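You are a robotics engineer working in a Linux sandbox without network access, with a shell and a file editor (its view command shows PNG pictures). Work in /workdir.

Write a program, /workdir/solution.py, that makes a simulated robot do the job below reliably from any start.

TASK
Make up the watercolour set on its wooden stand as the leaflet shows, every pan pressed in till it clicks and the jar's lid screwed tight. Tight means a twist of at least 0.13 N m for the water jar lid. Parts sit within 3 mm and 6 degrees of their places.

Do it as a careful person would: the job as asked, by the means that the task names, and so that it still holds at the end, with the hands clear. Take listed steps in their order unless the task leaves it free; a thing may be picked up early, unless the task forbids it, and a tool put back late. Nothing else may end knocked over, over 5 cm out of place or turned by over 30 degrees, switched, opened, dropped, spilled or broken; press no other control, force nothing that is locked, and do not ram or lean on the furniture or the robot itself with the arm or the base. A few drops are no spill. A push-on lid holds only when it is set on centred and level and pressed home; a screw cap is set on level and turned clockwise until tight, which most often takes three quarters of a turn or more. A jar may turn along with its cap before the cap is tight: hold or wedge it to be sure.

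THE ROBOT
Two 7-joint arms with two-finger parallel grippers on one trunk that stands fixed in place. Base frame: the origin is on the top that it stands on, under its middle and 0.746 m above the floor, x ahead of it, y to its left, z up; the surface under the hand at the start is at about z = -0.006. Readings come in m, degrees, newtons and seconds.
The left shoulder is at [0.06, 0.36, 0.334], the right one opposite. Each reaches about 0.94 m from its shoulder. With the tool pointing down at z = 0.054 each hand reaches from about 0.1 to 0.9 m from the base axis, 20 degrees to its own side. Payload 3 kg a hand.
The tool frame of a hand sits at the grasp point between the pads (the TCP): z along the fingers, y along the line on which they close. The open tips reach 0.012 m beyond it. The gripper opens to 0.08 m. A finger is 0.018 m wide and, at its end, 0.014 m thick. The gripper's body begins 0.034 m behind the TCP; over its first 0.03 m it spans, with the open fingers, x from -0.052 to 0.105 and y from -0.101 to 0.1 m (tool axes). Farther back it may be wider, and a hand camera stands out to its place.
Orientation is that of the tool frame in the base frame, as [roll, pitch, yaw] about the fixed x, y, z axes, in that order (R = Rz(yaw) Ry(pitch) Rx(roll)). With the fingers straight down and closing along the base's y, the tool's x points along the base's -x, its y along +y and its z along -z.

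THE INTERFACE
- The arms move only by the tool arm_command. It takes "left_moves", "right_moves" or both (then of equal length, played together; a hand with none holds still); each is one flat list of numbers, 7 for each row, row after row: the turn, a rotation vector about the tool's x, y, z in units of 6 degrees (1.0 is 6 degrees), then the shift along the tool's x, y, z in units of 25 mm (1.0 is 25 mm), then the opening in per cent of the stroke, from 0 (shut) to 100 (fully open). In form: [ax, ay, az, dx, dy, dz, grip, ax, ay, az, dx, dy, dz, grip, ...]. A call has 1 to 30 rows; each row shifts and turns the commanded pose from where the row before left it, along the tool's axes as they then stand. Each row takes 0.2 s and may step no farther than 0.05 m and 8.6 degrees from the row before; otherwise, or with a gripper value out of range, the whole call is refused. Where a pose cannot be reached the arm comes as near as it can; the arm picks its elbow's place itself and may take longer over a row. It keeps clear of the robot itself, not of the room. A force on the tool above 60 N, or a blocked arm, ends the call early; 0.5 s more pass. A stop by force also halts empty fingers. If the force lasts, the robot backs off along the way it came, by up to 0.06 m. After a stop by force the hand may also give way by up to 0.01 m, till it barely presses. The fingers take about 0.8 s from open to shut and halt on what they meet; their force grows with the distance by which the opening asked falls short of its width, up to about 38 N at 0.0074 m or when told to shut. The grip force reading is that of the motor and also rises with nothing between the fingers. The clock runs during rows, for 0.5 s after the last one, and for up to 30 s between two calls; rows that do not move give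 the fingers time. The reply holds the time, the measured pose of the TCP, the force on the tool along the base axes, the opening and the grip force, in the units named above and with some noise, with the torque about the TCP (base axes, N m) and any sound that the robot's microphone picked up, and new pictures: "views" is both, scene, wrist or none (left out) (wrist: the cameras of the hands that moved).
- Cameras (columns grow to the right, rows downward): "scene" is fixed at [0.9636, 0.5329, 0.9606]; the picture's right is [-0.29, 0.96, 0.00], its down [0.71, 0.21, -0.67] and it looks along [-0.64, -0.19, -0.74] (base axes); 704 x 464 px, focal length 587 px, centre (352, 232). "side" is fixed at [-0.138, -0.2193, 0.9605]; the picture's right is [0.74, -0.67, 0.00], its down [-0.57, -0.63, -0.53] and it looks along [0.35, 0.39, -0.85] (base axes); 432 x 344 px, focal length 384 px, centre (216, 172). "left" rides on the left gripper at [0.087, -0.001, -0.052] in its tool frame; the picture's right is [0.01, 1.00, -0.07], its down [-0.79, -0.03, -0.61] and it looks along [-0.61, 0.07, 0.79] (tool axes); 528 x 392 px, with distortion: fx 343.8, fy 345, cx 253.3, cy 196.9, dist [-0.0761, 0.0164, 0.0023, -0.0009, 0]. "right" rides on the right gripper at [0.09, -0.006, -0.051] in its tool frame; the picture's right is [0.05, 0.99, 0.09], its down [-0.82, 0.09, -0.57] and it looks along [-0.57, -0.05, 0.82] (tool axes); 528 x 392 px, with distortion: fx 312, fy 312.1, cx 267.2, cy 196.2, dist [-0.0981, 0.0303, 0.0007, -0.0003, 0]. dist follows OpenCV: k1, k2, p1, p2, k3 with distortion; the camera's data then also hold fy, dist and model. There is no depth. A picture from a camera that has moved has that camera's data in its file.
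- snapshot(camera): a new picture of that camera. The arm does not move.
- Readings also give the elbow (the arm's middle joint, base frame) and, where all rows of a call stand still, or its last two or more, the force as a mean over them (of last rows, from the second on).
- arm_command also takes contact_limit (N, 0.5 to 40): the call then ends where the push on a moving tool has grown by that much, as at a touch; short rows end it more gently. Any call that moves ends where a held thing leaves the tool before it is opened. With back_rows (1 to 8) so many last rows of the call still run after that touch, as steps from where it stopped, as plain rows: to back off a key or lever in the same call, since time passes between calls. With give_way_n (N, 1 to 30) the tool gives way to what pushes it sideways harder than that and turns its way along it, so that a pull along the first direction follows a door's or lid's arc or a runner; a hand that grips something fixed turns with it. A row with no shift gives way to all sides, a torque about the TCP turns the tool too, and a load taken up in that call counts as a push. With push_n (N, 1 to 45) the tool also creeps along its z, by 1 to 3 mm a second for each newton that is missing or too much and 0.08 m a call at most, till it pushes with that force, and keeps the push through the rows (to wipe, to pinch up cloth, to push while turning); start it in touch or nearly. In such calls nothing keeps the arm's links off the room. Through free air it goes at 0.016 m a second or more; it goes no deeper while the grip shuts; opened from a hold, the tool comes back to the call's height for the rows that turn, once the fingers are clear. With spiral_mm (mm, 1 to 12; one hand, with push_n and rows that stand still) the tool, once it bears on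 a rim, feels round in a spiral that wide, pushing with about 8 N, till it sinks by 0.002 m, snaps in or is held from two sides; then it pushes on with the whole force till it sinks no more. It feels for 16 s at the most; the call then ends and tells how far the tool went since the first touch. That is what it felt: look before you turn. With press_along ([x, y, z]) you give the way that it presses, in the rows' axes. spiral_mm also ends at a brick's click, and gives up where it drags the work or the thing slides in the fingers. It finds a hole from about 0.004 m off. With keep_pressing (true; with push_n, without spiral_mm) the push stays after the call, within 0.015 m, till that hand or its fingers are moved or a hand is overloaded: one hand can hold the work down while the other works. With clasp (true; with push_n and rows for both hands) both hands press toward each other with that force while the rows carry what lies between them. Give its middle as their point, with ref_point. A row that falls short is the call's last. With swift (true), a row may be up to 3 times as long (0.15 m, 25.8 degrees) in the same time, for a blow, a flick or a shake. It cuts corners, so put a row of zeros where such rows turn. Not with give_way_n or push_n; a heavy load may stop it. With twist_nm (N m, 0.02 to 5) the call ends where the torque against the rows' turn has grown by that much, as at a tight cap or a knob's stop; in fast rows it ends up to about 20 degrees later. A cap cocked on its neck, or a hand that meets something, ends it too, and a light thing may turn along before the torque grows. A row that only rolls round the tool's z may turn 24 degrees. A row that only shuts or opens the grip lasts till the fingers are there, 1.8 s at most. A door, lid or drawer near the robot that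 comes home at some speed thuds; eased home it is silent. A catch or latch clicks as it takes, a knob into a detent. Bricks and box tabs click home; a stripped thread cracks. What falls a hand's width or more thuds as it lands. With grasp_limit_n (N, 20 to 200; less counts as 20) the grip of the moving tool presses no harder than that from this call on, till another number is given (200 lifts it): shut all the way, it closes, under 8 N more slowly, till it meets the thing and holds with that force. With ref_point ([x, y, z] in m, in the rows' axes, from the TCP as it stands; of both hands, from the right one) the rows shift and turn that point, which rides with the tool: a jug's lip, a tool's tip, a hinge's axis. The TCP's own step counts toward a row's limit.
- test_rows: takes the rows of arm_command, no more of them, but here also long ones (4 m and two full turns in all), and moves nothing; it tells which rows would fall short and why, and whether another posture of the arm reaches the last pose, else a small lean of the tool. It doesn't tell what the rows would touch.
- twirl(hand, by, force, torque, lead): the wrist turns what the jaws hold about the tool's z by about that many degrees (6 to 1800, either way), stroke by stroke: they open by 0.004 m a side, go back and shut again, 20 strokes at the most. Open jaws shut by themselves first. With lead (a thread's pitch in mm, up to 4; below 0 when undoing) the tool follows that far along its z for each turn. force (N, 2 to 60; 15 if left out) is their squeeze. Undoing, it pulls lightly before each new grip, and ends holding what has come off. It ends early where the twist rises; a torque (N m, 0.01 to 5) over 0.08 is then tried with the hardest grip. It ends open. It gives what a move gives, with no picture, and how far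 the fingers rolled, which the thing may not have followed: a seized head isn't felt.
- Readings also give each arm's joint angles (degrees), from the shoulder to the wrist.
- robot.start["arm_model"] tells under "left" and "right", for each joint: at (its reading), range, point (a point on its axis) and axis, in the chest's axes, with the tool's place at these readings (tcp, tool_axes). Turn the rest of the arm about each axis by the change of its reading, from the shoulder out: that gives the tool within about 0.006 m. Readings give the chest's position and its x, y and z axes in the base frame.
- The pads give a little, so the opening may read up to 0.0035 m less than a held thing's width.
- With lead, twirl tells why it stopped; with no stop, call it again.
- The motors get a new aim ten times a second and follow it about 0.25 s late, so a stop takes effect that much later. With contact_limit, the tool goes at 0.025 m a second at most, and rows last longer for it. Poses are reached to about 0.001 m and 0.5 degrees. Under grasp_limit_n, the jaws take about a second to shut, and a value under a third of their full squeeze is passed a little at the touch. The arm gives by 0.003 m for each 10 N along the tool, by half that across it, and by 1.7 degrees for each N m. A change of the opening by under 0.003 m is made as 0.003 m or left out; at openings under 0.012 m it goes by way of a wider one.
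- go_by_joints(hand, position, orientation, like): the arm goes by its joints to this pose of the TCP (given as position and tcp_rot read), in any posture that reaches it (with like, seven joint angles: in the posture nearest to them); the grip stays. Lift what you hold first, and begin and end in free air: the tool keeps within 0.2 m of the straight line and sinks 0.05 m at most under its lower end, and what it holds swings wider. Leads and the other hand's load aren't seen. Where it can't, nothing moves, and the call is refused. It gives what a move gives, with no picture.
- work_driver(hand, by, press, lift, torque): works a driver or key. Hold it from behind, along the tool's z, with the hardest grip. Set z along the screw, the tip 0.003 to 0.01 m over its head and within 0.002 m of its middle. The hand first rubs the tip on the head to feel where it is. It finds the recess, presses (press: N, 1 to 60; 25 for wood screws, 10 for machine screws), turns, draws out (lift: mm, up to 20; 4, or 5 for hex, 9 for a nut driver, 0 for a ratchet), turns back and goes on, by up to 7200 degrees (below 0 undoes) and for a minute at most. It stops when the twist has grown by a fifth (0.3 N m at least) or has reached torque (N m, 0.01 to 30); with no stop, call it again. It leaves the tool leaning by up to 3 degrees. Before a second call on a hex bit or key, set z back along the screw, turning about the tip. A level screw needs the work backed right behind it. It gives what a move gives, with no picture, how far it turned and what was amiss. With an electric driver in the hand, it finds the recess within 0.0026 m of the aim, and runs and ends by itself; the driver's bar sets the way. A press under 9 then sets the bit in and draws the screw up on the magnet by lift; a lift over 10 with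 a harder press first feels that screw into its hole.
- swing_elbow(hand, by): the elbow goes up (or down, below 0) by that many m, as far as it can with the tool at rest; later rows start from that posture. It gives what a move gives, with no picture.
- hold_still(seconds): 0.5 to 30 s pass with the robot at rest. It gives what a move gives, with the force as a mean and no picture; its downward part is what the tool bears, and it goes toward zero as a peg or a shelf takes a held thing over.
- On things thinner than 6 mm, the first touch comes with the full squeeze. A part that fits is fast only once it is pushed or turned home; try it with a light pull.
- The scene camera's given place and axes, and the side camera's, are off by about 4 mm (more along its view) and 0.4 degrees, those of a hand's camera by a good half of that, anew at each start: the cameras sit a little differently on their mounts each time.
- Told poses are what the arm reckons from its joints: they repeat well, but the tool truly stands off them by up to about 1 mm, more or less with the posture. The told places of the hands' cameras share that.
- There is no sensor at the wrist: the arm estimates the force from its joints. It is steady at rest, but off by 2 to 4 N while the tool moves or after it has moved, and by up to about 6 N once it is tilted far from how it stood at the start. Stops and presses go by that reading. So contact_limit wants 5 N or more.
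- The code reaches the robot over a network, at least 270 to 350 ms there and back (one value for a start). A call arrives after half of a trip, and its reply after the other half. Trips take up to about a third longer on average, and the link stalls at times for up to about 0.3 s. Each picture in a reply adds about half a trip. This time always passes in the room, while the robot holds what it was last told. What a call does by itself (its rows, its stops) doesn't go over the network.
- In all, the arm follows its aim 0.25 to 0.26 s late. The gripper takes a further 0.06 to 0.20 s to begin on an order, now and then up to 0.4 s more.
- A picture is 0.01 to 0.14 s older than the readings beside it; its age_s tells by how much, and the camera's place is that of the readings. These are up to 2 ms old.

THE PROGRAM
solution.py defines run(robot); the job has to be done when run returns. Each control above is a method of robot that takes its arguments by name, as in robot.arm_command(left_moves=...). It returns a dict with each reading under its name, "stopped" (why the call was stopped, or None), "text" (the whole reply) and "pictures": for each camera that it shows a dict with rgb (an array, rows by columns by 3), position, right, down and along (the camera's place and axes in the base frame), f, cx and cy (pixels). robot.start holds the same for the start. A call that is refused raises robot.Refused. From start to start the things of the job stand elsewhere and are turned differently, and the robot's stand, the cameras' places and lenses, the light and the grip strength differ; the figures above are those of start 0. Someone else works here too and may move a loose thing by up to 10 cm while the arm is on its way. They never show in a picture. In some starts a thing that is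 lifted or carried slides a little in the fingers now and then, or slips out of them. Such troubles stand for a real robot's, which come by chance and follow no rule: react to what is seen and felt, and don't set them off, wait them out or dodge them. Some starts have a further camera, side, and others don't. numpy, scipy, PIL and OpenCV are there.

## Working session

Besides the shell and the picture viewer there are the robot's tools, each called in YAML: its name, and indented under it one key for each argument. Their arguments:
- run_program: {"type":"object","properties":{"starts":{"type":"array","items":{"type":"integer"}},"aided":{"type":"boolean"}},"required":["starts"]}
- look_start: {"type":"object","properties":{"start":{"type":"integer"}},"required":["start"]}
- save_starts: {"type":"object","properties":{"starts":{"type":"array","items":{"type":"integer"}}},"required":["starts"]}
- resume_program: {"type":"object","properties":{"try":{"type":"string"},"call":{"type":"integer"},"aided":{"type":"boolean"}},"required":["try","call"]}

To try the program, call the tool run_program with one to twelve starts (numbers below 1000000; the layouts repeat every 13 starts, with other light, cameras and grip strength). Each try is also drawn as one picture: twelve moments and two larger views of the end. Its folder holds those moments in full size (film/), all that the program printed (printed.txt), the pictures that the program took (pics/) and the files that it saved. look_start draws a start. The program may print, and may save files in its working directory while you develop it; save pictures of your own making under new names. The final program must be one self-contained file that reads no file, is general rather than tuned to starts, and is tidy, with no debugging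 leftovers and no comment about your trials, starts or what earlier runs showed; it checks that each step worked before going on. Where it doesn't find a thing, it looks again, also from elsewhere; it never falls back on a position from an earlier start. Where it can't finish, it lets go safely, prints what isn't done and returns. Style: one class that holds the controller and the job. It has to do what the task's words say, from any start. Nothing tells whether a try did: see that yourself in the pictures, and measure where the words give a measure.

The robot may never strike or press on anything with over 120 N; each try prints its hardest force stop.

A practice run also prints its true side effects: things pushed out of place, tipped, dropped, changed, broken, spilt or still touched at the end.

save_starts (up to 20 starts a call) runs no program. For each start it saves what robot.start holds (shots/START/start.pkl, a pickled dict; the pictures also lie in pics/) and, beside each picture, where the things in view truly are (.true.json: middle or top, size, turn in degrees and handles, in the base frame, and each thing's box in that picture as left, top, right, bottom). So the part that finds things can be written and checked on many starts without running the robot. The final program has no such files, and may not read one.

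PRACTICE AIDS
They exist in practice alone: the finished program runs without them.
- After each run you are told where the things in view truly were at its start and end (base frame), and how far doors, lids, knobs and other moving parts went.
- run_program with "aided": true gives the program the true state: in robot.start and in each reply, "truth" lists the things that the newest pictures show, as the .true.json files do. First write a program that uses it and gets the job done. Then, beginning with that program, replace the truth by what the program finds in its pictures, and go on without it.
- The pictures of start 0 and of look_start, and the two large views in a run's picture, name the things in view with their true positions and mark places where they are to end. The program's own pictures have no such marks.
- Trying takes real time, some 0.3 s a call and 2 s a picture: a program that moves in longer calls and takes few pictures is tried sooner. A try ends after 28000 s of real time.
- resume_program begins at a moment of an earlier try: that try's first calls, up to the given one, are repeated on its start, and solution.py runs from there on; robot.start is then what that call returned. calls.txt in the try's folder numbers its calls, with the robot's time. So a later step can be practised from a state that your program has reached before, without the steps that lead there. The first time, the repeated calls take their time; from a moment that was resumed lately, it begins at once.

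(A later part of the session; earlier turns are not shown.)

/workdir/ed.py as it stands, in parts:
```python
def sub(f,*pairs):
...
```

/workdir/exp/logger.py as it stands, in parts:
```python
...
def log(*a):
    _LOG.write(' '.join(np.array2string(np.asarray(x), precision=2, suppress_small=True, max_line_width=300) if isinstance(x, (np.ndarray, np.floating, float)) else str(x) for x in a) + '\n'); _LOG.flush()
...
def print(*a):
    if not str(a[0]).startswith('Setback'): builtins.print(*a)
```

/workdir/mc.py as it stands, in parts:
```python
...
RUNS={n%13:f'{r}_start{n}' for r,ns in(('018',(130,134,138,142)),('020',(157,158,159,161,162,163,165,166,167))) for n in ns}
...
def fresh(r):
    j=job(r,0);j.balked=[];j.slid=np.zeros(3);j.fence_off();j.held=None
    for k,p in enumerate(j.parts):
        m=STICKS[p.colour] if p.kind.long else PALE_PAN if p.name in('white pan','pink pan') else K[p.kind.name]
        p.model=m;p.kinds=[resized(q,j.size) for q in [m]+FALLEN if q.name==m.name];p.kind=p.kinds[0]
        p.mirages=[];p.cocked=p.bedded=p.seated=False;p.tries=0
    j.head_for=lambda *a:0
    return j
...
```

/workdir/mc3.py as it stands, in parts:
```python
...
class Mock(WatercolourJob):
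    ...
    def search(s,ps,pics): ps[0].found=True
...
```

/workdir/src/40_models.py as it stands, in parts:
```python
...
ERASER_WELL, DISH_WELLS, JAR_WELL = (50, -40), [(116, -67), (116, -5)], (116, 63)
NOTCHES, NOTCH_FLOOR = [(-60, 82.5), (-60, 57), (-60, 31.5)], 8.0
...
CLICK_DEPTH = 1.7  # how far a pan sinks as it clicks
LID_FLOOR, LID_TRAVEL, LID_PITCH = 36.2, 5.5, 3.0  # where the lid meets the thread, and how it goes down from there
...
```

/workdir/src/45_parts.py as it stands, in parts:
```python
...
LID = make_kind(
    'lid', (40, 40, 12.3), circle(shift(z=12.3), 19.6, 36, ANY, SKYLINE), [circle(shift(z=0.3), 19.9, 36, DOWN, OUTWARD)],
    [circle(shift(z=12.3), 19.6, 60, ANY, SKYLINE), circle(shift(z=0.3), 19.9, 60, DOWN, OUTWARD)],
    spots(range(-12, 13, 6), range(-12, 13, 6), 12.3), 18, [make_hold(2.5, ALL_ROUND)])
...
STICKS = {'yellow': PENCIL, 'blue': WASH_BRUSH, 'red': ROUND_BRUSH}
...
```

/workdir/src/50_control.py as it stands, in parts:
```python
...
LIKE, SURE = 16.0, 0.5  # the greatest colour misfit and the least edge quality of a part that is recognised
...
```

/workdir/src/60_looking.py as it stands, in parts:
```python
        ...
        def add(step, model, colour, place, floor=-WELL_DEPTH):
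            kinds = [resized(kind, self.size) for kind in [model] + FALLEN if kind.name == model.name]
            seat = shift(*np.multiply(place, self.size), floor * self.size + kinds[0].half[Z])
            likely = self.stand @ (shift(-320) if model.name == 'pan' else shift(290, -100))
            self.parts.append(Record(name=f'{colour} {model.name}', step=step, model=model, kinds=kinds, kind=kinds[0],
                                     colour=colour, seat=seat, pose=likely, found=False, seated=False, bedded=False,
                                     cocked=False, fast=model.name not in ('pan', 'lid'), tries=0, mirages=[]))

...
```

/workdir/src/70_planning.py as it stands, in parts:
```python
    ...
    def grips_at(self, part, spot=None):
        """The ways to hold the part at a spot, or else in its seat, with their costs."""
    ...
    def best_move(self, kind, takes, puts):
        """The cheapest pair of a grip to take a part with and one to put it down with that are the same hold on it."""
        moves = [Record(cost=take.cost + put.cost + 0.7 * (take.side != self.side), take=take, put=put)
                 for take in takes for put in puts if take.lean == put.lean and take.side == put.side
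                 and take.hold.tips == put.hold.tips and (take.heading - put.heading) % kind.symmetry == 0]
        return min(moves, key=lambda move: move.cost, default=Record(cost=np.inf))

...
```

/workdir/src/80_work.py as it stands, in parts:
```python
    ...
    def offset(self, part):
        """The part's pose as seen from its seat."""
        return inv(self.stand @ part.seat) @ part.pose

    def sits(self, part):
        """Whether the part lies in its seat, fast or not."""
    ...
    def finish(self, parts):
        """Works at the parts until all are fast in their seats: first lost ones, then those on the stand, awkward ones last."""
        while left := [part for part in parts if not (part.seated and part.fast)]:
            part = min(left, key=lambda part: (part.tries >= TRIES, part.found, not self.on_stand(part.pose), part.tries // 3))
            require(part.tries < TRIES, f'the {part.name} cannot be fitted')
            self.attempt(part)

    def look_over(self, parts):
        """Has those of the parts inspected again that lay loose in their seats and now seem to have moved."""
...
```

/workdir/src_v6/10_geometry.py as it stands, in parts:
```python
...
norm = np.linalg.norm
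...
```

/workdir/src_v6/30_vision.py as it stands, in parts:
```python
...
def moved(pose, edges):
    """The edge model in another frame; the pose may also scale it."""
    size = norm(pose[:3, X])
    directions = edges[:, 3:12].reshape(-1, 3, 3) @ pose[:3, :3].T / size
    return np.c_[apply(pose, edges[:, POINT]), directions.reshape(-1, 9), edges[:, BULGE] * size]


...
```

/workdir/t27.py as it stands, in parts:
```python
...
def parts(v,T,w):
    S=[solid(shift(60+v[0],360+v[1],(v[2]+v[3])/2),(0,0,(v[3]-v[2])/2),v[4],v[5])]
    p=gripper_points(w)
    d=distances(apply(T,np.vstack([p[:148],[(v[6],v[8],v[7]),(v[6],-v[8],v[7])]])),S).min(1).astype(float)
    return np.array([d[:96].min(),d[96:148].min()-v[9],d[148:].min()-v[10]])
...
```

View /workdir/v/a.png

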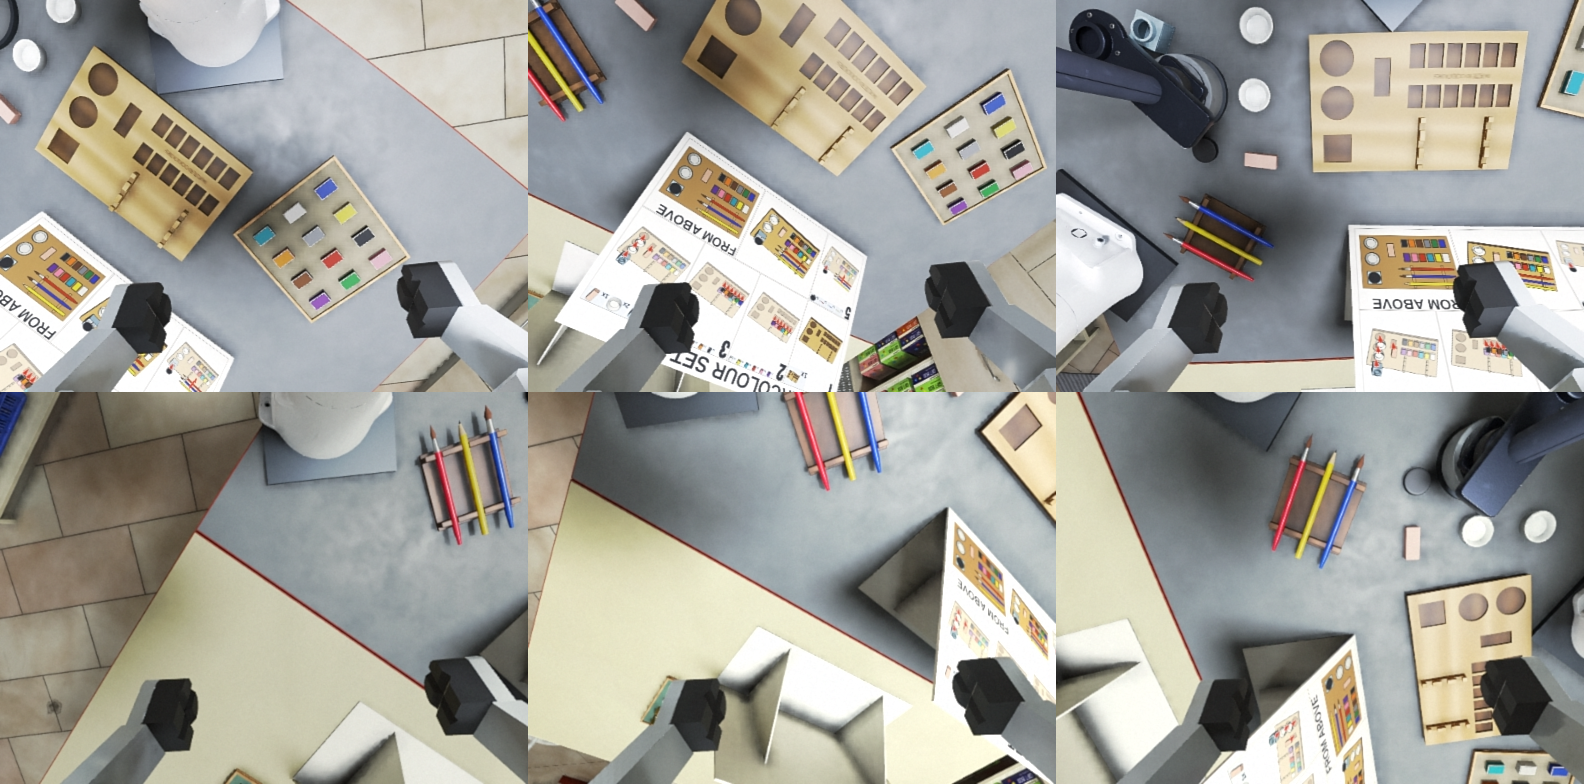

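```bash
cd /workdir && cat mc3.py; cat t49.py; sed -n 1,40p mc.py; cat ed.py
```

```text
"""whole work loop on a kinematic mock: mc3.py seed0 seed1"""
from mc2 import *
import mc2
del RUNS[8],RUNS[13],RUNS[15];RUNS[8]=RUNS.pop(14)
class Mock(WatercolourJob):
    def tool(s,side=None): return s.T[side or s.side].copy()
    def joints(s,side): return s.q[side].copy()
    def width(s): return s.w if s.opening[s.side]==0 else s.opening[s.side]
    def force(s): return np.zeros(3)
    def call(s,c,**k):
        if c=='go_by_joints': s.q[s.side]=np.array(k['like']);s.T[s.side]=link_frames(s.side,k['like'])[-1]
        return {'stopped':None,'fingers rolled':k.get('by',0)}
    def glide(s,*g,**k):
        for p in g:
            o=postures(s.side,p);c=strain(o)+np.nan_to_num(np.abs(o-s.q[s.side]).max(1))/15
            if np.isfinite(c.min()): s.q[s.side]=o[c.argmin()];s.T[s.side]=p
            s.aim[s.side]=s.tool()
        return {'stopped':None}
    def take_picture(s): return 1
    def track_stand(s,*a): pass
    def inspect(s,p,pics): p.seated=s.sits(p)
    def search(s,ps,pics): ps[0].found=True
    def nip_up(s): return True
    def press(s,p): s.w=0;s.sounds.append('snap');WatercolourJob.press(s,p)
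    def make_room(s,p):
        s.w=8;b=s.slid.copy();WatercolourJob.make_room(s,p)
        if norm(b-s.slid)>0:s.o.append(f'{s.parts.index(p)}:SLIDE')
    def rake(s,p): s.w=0;WatercolourJob.rake(s,p);s.o.append(f'{s.parts.index(p)}:RAKE')
    def take(s,p,m):
        s.w=m.take.width
        if m.put.cost>10 or m.take.cost>13:s.o.append(f'{s.parts.index(p)}:{m.take.cost:.0f}/{m.put.cost:.0f}')
        WatercolourJob.take(s,p,m)
def mock(seed):
    j,name=layout(seed);del j.head_for;j.__class__=Mock;j.q={k:PARKED.copy() for k in SIDES};j.T={k:link_frames(k,PARKED)[-1] for k in SIDES};j.aim=dict(j.T);j.o=[];j.w=0;j.work=None
    dev.dump=lambda *a:0;dev.print=lambda t:j.o.append('<'+t[9:].replace('the ','')+'>')
    return j,name
def scen3(seed):
    j,name=mock(seed)
    try:
        for st in range(4): j.finish([p for p in j.parts if p.step<=st])
        j.travel(PARKED)
    except RuntimeError as e: j.o.append('!!'+str(e))
    import itertools
    return name+' '+' '.join(k+f'x{n}'*((n:=len(list(g)))>1) if 0 else k+(lambda n:f'x{n}'*(n>1))(len(list(g))) for k,g in itertools.groupby(j.o))
if __name__=='__main__':
    from multiprocessing import Pool
    L=[int(x) for x in sys.argv[1:]]
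    for s in Pool(2).imap(scen3,range(*L) if len(L)==2 else L):print(s,flush=True)
from dev import *
import sys
ims=[]
for r in sys.argv[1:]:
    S=states(r);j=job(r);P=load(r,j.mount)
    a=pic_before(r,P,'leaflet');b=P[-1]
    plan=fit_pose([a],PLAN_EDGES,j.easel@PLAN,(8,8,5,1,1,1)).pose
    f=fit_edges([a],lambda v,p:moved(inv(p.eye)@plan@to_pose(v),STAND_EDGES),(1,1,1,.3,.3,.3),(2,1.5));plan=plan@to_pose(f.values)
    for p,pl in((a,plan),(b,j.stand@scaling(j.size)@shift(z=12.5))):
        im=plane_view(p,pl@shift(-40,57),(125,45),0.4)[0][::-1,:,::-1].astype(np.uint8).copy()
        for u,v0,v1 in((-148,20,68),(-5,20,68),(35.5,20,68),(-144.8,72,95),(7.2,72,95),(27.3,72,95),(-155,12,25),(-114,12,24),(-106,12,24),(-14,12,24),(-6,12,24)):
            x=int(round((u+40)/.4+312));
            for y in range(int(112-(v1-57)/.4),int(112-(v0-57)/.4),4):im[y:y+2,x]=(255,255,0)
        ims.append(im)
sheet(ims,2)
"""offline planner over moved stands: mc.py n runs..."""
from dev import *
import dev,sys,time
from chk import true_parts
dev.log=lambda *a:0
K={'pan':PAN,'eraser':ERASER,'dish':DISH,'jar':JAR,'lid':LID}
RUNS={n%13:f'{r}_start{n}' for r,ns in(('018',(130,134,138,142)),('020',(157,158,159,161,162,163,165,166,167))) for n in ns}
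RUNS.update({13:'034_start201',14:'034_start203',15:'034_start195'})
def fresh(r):
    j=job(r,0);j.balked=[];j.slid=np.zeros(3);j.fence_off();j.held=None
    for k,p in enumerate(j.parts):
        m=STICKS[p.colour] if p.kind.long else PALE_PAN if p.name in('white pan','pink pan') else K[p.kind.name]
        p.model=m;p.kinds=[resized(q,j.size) for q in [m]+FALLEN if q.name==m.name];p.kind=p.kinds[0]
        p.mirages=[];p.cocked=p.bedded=p.seated=False;p.tries=0
    j.head_for=lambda *a:0
    return j
def scenario(a):
    i,seed=a;j=fresh(RUNS[i]);R=np.random.default_rng(seed+100*i);d=np.zeros(2)
    rim=rectangle(shift(z=-15),*np.multiply(BOARD,j.size),8)[:,POINT];obs=j.things()[1:4]+j.things()[6:]+j.fixtures()+[np.r_[p[:14],60,p[15:]] for p in PLATES]
    for _ in range(500*(seed>0)):
        t=R.uniform(0,7);d=R.uniform(30,100)*np.array([np.cos(t),np.sin(t)])
        if distances(apply(j.stand@shift(*d),rim),obs).min()>2 and not any(j.on_stand(shift(*-j.stand[:2,:2]@d)@p.pose) for p in j.parts):break
    else:
        if seed: return f'{i} no room'
    j.stand=j.stand@shift(*d);o=[]
    for k,p in enumerate(j.parts):
        t0=time.process_time();w=j.way_to_room(p)
        if w.any():
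            pl=j.stand@shift(*np.multiply(REST_GRIP,j.size))
            try:
                T=j.hover_over([pl,shift(*w+(0,0,15))@pl],LEANS[:5],24,headings=(90,270));j.slid+=w;j.note_stand(shift(*w)@j.stand)
                o.append(f'{k}:SLIDE{(j.stand[:3,:3].T@j.slid)[:2].round()}l{180-tilt_of(T):.0f} {time.process_time()-t0:.0f}s')
            except RuntimeError:o.append(f'!!noslide{k}')
        for _ in range(3*(k not in (3,4,8,9,10) or not seed)):
            try:t=j.grips_at(p,p.pose);require(t,'');m=j.plan(p,t)
            except RuntimeError as e: o.append(f'!!{k}:{p.kind.name}({len(j.grips_at(p,p.pose))},{len(j.grips_at(p))})');break
            j.side=m.take.side
            if m.put.cost>6 or m.take.cost>8 or m.put.spot is not None:o.append(f'{k}:{p.kind.name} {m.take.cost:.0f}/{m.put.cost:.0f}'+'V'*(m.put.spot is not None)+f'r{m.put.hold.roll}'*bool(m.put.hold.roll))
            if m.put.spot is None:break
            p.pose=m.put.spot
def sub(f,*pairs):
    import glob
    f=glob.glob(f'/workdir/src/{f}*')[0];s=open(f).read()
    for a,b in zip(pairs[::2],pairs[1::2]):
        if isinstance(a,tuple):
            i=s.index(a[0]);k=s.index(a[1],i) if a[1] else len(s);s=s[:i]+b+s[k:]
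        else:
            assert s.count(a)==1,(s.count(a),a);s=s.replace(a,b)
    open(f,'w').write(s)
```

```bash
cd /workdir && cat > t54.py <<'E'
from mc import *
for i in range(13):
    o=[]
    for lidfirst in (0,1):
        j=fresh(RUNS[i]);j.side='left'
        for p in j.parts[:16]: p.pose=j.stand@p.seat
        ps=j.parts[16:]
        if lidfirst: ps=ps[-1:]+ps[:-1]
        c={}
        for p in ps:
            t=j.grips_at(p,p.pose);m=j.best_move(p.kind,t,j.grips_at(p))
            c[p.name[:5]]=round(float(m.cost),1);p.pose=j.stand@p.seat
        o.append([c[k] for k in sorted(c)])
    print(i,*o,flush=True)
E
OMP_NUM_THREADS=1 python t54.py
```

```text
0 [2.2, 2.4, 2.6, 1.5] [2.2, 2.4, 2.6, 1.5]
1 [3.8, 2.9, 2.8, 1.4] [3.8, 2.9, 2.8, 1.4]
2 [3.8, 2.9, 3.1, 1.7] [3.8, 2.9, 3.1, 1.7]
3 [3.7, 4.2, 3.6, 4.9] [3.7, 4.2, 3.6, 4.9]
4 [2.1, 1.7, 1.8, 1.7] [2.1, 1.7, 1.8, 1.7]
5 [3.4, 5.7, 9.0, 7.2] [3.4, 5.7, 9.0, 7.2]
6 [2.1, 2.8, 2.9, 1.9] [2.1, 2.8, 2.9, 1.9]
7 [4.5, 3.4, 2.7, 2.3] [4.5, 3.4, 2.7, 2.3]
8 [10.4, 6.9, 3.7, 8.0] [10.4, 6.9, 3.7, 8.0]
9 [4.6, 5.1, 3.9, 2.9] [4.6, 5.1, 3.9, 2.9]
10 [2.6, 2.1, 2.4, 0.9] [2.6, 2.1, 2.4, 0.9]
11 [3.3, 3.1, 2.3, 1.6] [3.3, 3.1, 2.3, 1.6]
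12 [4.8, 5.2, 3.2, 5.2] [4.8, 5.2, 3.2, 5.2]
```

```bash
cd /workdir && grep -h -E 'SEAT .*(pencil|brush)' runs/03[0-6]*/log.txt | python -c "
import sys,re,numpy as np
D={}
for l in sys.stdin:
    v=[float(x) for x in re.search(r'\[(.*?)\]',l).group(1).split()]
    D.setdefault(l.split()[2],[]).append(v[:2])
for k,v in D.items():
    v=np.array(v);n=np.linalg.norm(v,axis=1);print(k,len(v),np.median(v,0).round(2),v[n<3].std(0).round(2),np.sort(n)[-8:].round(1))
"; sed -n 1,60p build.py
```

```text
pencil 21 [-0.09  0.71] [1.35 0.41] [1.5 1.9 2.2 2.6 2.6 2.9 2.9 4.5]
round 18 [-0.02  0.07] [0.71 0.46] [ 0.7  0.7  0.9  1.   1.1  1.1  2.1 80.7]
wash 23 [0.56 0.25] [1.18 0.45] [ 2.9  8.1 42.5 45.5 46.5 47.4 48.5 51.8]
import glob,sys
final='final' in sys.argv
s=''.join(open(f).read() for f in sorted(glob.glob('src/*.py')))
if final: s=''.join(l for l in s.splitlines(True) if '#D' not in l)
else: s+='\n'+open('exp/logger.py').read()+'\n'+open('exp/'+(sys.argv[1] if len(sys.argv)>1 else 'full')+'.py').read()
compile(s,'solution.py','exec');open('solution.py','w').write(s);print(len(s.splitlines()),'lines')
```

```bash
cd /workdir && grep -E 'SEAT .*(pencil|brush)' runs/03[5-6]*/log.txt | sed -e 's/runs.//; s/.log.txt: *SEAT//' | cut -c1-90
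```

```text
035_start138 yellow pencil True [-0.33  0.06  0.   -0.    0.   -0.28]
035_start138 blue wash brush True [ 0.04 -0.45  0.    0.   -0.   -0.19]
035_start138 red round brush True [ 0.36 -0.64  0.   -0.    0.   -0.14]
035_start201 yellow pencil True [-0.11  0.13 -0.    0.   -0.   -0.1 ]
035_start201 blue wash brush True [-0.55  0.86 -0.   -0.   -0.   -0.13]
035_start201 red round brush True [-0.22  0.41  0.   -0.    0.    0.03]
035_start203 yellow pencil False [ 2.37  1.1   0.   -0.   -0.    0.06]
035_start203 yellow pencil False [ 2.64  1.15  0.   -0.   -0.   -0.04]
035_start203 yellow pencil False [-2.5   0.52  0.   -0.   -0.   -0.4 ]
035_start203 yellow pencil True [-0.23  0.39  0.   -0.   -0.   -0.45]
035_start203 blue wash brush True [ 1.86 -0.38 -0.   -0.   -0.    0.17]
035_start203 red round brush True [-1.    0.43  0.   -0.    0.   -0.08]
035_start214 yellow pencil True [-0.15  0.28  0.    0.    0.    0.09]
035_start214 blue wash brush True [-0.63  0.05 -0.   -0.    0.    0.02]
035_start214 red round brush True [-0.5   0.34  0.   -0.    0.    0.19]
036_start199 yellow pencil True [ 0.38  1.44  0.   -0.   -0.    0.02]
036_start199 blue wash brush True [ 0.8   0.59 -0.    0.   -0.   -0.05]
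036_start199 red round brush False [ 2.14  0.09  0.   -0.   -0.   -0.24]
036_start199 red round brush True [ 0.72 -0.01 -0.   -0.   -0.   -0.5 ]
036_start200 yellow pencil True [ 1.14  0.85  0.    0.    0.   -0.33]
036_start200 blue wash brush True [-0.58  0.42  0.   -0.   -0.    0.04]
036_start200 red round brush True [-0.13  0.05  0.   -0.   -0.    0.01]
036_start204 yellow pencil True [ 0.34  0.88 -0.    0.   -0.   -0.63]
036_start204 blue wash brush True [-0.52 -0.1   0.    0.   -0.   -0.16]
036_start204 red round brush True [0.58 0.41 0.   0.   0.   0.14]
036_start205 yellow pencil True [-0.52  0.9   0.   -0.    0.   -0.39]
036_start205 blue wash brush True [-0.67  0.34 -0.   -0.   -0.    0.02]
036_start205 red round brush True [ 0.06  0.25  0.   -0.   -0.   -0.12]
036_start207 yellow pencil True [ 0.69  0.83 -0.    0.   -0.   -0.25]
036_start207 blue wash brush True [ 0.56  1.    0.   -0.   -0.   -0.05]
036_start207 red round brush True [ 0.36  0.25  0.    0.    0.   -0.08]
036_start216 yellow pencil True [-0.51  0.42 -0.   -0.    0.   -0.01]
036_start216 blue wash brush True [-0.1  -0.21  0.    0.   -0.   -0.26]
036_start216 red round brush True [ 0.46 -0.22  0.   -0.   -0.   -0.08]
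```

```bash
cd /workdir && grep -n -E 'pencil' runs/035_start203/log.txt | cut -c1-200; diff <(sed -n '/^def make_stick/,/^def make_fallen/p;/^PENCIL/p' runs/035_start203/solution.py) <(sed -n '/^def make_stick/,/^def make_fallen/p;/^PENCIL/p' solution.py)
```

```text
58:found yellow pencil [ 183.09 -157.33   13.17] -167 q 0.86 1. cost 7.09 [7.09]  [89.55  4.38  4.38] 0.
639:PLAN yellow pencil left 180 180 lean 12 tips 0.5 0 cost 0.49 1.84 None [ 77.  18.  -4. 130.  23.  36.  67.] [  6.  -5.  20. 158.  25.  32.  49.]
642:  track yellow pencil q 0.96 0.96 shown 0.89 col 6.57 [ 0.27 -0.72  0.    0.    0.   -0.03] [ 182.66 -156.69   13.17]
645:  track yellow pencil q 0.96 0.99 shown 0.89 col 4.91 [-0.14  0.06  0.    0.    0.    0.04] [ 182.81 -156.72   13.17]
648:  gripped -2.66 [-0.09 -0.26  0.1  -0.22 -0.3   0.11] yellow pencil [  -0.53    0.      9.94 -178.96    0.    -19.28]
659:  INSERT yellow pencil (0, 0) [-0.32 -0.19 -0.7 ] [-2.1  0.   0.9]
666:  track yellow pencil q 0.93 0.95 shown 0.83 col 3.09 [2.37 1.1  0.   0.   0.   0.06] [370.59 173.46  23.49]
667:  SEAT yellow pencil False [ 2.37  1.1   0.   -0.   -0.    0.06]
668:PLAN yellow pencil left 180 180 lean 12 tips 0.5 0 cost 1.81 1.61 None [  3.  -5.  24. 158.  25.  32.  49.] [  6.  -5.  20. 159.  25.  32.  49.]
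672:  track yellow pencil q 0.94 0.94 shown 0.84 col 3.17 [ 0.24  0.08  0.    0.    0.   -0.08] [370.67 173.67  23.42]
676:  track yellow pencil q 0.88 0.9 shown 0.87 col 3.3 [ 0.04 -0.03  0.    0.    0.   -0.02] [370.69 173.53  23.49]
677:  SEAT yellow pencil False [ 2.64  1.15  0.   -0.   -0.   -0.04]
680:  gripped -1.96 [ 0.72  0.07  0.46 -0.   -0.    0.  ] yellow pencil [   0.33    0.     10.31 -179.01    0.    -18.82]
690:  INSERT yellow pencil (0, 0) [0.21 0.07 0.21] [-3.3  0.8  2.9]
697:  track yellow pencil q 0.91 0.94 shown 0.87 col 3.21 [-2.5   0.52  0.    0.    0.   -0.4 ] [374.14 176.84  23.55]
698:  SEAT yellow pencil False [-2.5   0.52  0.   -0.   -0.   -0.4 ]
699:PLAN yellow pencil left 180 180 lean 12 tips 0.5 0 cost 1.82 1.72 None [ 10.  -4.  16. 158.  24.  32.  49.] [  6.  -5.  21. 158.  25.  32.  49.]
703:  track yellow pencil q 0.95 0.95 shown 0.79 col 3.02 [ 2.11 -0.06  0.    0.    0.   -0.02] [372.75 175.35  23.46]
707:  track yellow pencil q 0.93 0.91 shown 0.84 col 3.04 [ 0.16 -0.05  0.    0.    0.   -0.03] [372.71 175.26  23.48]
708:  SEAT yellow pencil True [-0.23  0.39  0.   -0.   -0.   -0.45]
963:  OVER yellow pencil True 0.9 [-1.53  1.    0.    0.    0.    0.54]
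5c5
<     ends = [edge((x, -2, z), (x, 2, z), 3) for x, z in ((butt, butt_radius + 4), (paint_end, 8.6))]
---
>     ends = [edge((x, -1.7, z), (x, 1.7, z), count) for x, z, count in ((butt, butt_radius + 4, 6), (paint_end, 8.7, 12))]
13c13
< PENCIL = make_stick('pencil', [(-84.8, 4.4), (67, 4.4), (87, 0.5)], 67.2)
---
> PENCIL = make_stick('pencil', [(-84, 4.4), (66, 4.4), (87, 0.4)], 66)
```

```bash
cd /workdir && cp -r src src_v7 && cat > e1.py <<'E'
from ed import sub
sub('60', """        for colour, notch in zip(sticks, NOTCHES):
            add(3, STICKS[colour], colour, notch, NOTCH_FLOOR)
        add(3, LID, 'black', JAR_WELL, LID_FLOOR)
""", """        add(3, LID, 'black', JAR_WELL, LID_FLOOR)
        for colour, notch in zip(sticks, NOTCHES):  # they lie loose, so they come after all work that may jog the stand
            add(3, STICKS[colour], colour, notch, NOTCH_FLOOR)
""")
sub('80', """        return aside < (5 if part.bedded and not kind.long else 2) and -4 < rise < 2 + CLICK_DEPTH * (kind.name == 'pan')
""", """        if kind.long:
            return norm(off[:2, 3] / (1.6, 2.5)) < 1 and -4 < rise < 2
        return aside < (5 if part.bedded else 2) and -4 < rise < 2 + CLICK_DEPTH * (kind.name == 'pan')
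""",
"""                    part.seated = fit.quality > SURE and norm(fit.values[:2]) < 2.5
                    log('  OVER', part.name, part.seated, fit.quality, fit.values)  #D
""", """                    if long and fit.quality > SURE:
                        part.pose = fit.pose
                    part.seated = fit.quality > SURE and norm(fit.values[:2]) < 2.5 and self.sits(part)
                    log('  OVER', part.name, part.seated, fit.quality, fit.values, self.offset(part)[:2, 3])  #D
        return all(part.seated for part in parts)
""",
'''"""Has those of the parts inspected again that lay loose in their seats and now seem to have moved."""''',
'''"""Whether the parts that lie loose in their seats are still there; those that seem to have moved are due again."""''',
"""                self.look_over(due)
                self.finish(due)
""", """                for _ in range(2):
                    if self.look_over(due):
                        break
                    self.finish(due)
""")
E
PYTHONPATH=. python e1.py && python build.py full && sed -n '/def look_over/,$p' src/80*; cat exp/full.py; cat exp/logger.py
```

```text
1848 lines
    def look_over(self, parts):
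        """Whether the parts that lie loose in their seats are still there; those that seem to have moved are due again."""
        covered = ('pan', 'jar') if any(part.kind.name == 'lid' for part in parts) else ('pan',)
        for long in (False, True):
            group = [part for part in parts if part.kind.name not in covered and part.kind.long == long]
            if group and (picture := self.view(np.mean([part.pose[:3, 3] for part in group], 0), 220)):
                self.track_stand([picture])
                for part in group:
                    fit = fit_pose([picture], part.kind.edges, part.pose, (3, 3, 0, 0, 0, 3), self.things(part) + self.fixtures())
                    if long and fit.quality > SURE:
                        part.pose = fit.pose
                    part.seated = fit.quality > SURE and norm(fit.values[:2]) < 2.5 and self.sits(part)
                    log('  OVER', part.name, part.seated, fit.quality, fit.values, self.offset(part)[:2, 3])  #D
        return all(part.seated for part in parts)

    def run(self):
        try:
            self.take_stock()
            for step in sorted({part.step for part in self.parts}):
                due = [part for part in self.parts if part.step <= step]
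                self.finish(due)
                for _ in range(2):
                    if self.look_over(due):
                        break
                    self.finish(due)
            print('The watercolour set is made up.')
        except Exception as trouble:
            log(traceback.format_exc())  #D
            left = [part.name for part in self.parts if not (part.seated and part.fast)]
            print(f'Stopped, because {trouble}. Not done: {", ".join(left) or "the whole set"}.')
        with suppress(RuntimeError):
            self.recover(None)
            self.travel(PARKED)
        dump(self)  #D


def run(robot):
    WatercolourJob(robot).run()
def run(robot):
    WatercolourJob(Spy(robot)).run()

import pickle, time, traceback
_LOG = open('log.txt', 'w')
_T0 = time.time()
_SHOTS = []
def log(*a):
    _LOG.write(' '.join(np.array2string(np.asarray(x), precision=2, suppress_small=True, max_line_width=300) if isinstance(x, (np.ndarray, np.floating, float)) else str(x) for x in a) + '\n'); _LOG.flush()
class Spy:
    def __init__(s, robot):
        s.r = robot; s.start = robot.start; s.Refused = robot.Refused; s.n = 0; s.truth = robot.start.get('truth')
    def __getattr__(s, name):
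        def f(**k):
            s.n += 1
            side = k.get('hand') or ('left' if 'left_moves' in k else 'right')
            o = {a: (np.round(b, 3).tolist() if isinstance(b, (list, float)) else b) for a, b in k.items() if not a.endswith('_moves') and a not in ('hand', 'orientation', 'like', 'position')}
            try:
                r = getattr(s.r, name)(**k)
            except s.r.Refused as e:
                log(f'  #{s.n} REFUSED', name, side, np.round(k.get('position', 0), 3), np.round(k.get('like', 0)), e); raise
            x = {a: b for a, b in r.items() if not a.startswith(('left_', 'right_', 'chest', 'stopped in')) and a not in ('text', 'pictures', 'clock', 'truth', 'stops so far') and b is not None and 'allow' not in a}
            if 'clock' in r:
                q = np.array(r[side + '_joint angles'])
                log(f"  #{s.n} {r['clock']:.0f}s/{time.time()-_T0:.0f}", name[:5], side[0], np.array(r[side + '_position']) * 1000, np.round(r[side + '_tcp_rot']), 'F', np.round(r[side + '_contact_force']), 'w', round(r[side + '_gripper_width'] * 1000, 1),
                    *(['q', q.round(), 'dq', round(np.abs(q - k['like']).max())] if 'like' in k else []), o or '', x or '')
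            else: log(f'  #{s.n}', name, o, x)
            if r.get('pictures'):
                s.truth = r.get('truth')
                with open('shots.pkl', 'ab') as fh: pickle.dump(dict(r, n=s.n), fh)
            return r
        return f
def dump(j, name='state.pkl'):
    with open(name, 'ab') as fh: pickle.dump(dict({k: v for k, v in vars(j).items() if k not in ('robot', 'state')}, n=j.robot.n, state={k: v for k, v in j.state.items() if k not in ('pictures', 'text')}), fh)
def resumed(robot, run, n):
    S = []
    with open(f'/workdir/runs/{run}/state.pkl', 'rb') as f:
        while True:
            try: S.append(pickle.load(f))
            except EOFError: break
    s = [s for s in S if s['n'] <= n][-1]
    j = WatercolourJob(Spy(robot)); j.robot.n = n
    j.__dict__.update({k: v for k, v in s.items() if k not in ('state', 'n', 'aim')})
    return j
import builtins
def print(*a):
    if not str(a[0]).startswith('Setback'): builtins.print(*a)
```

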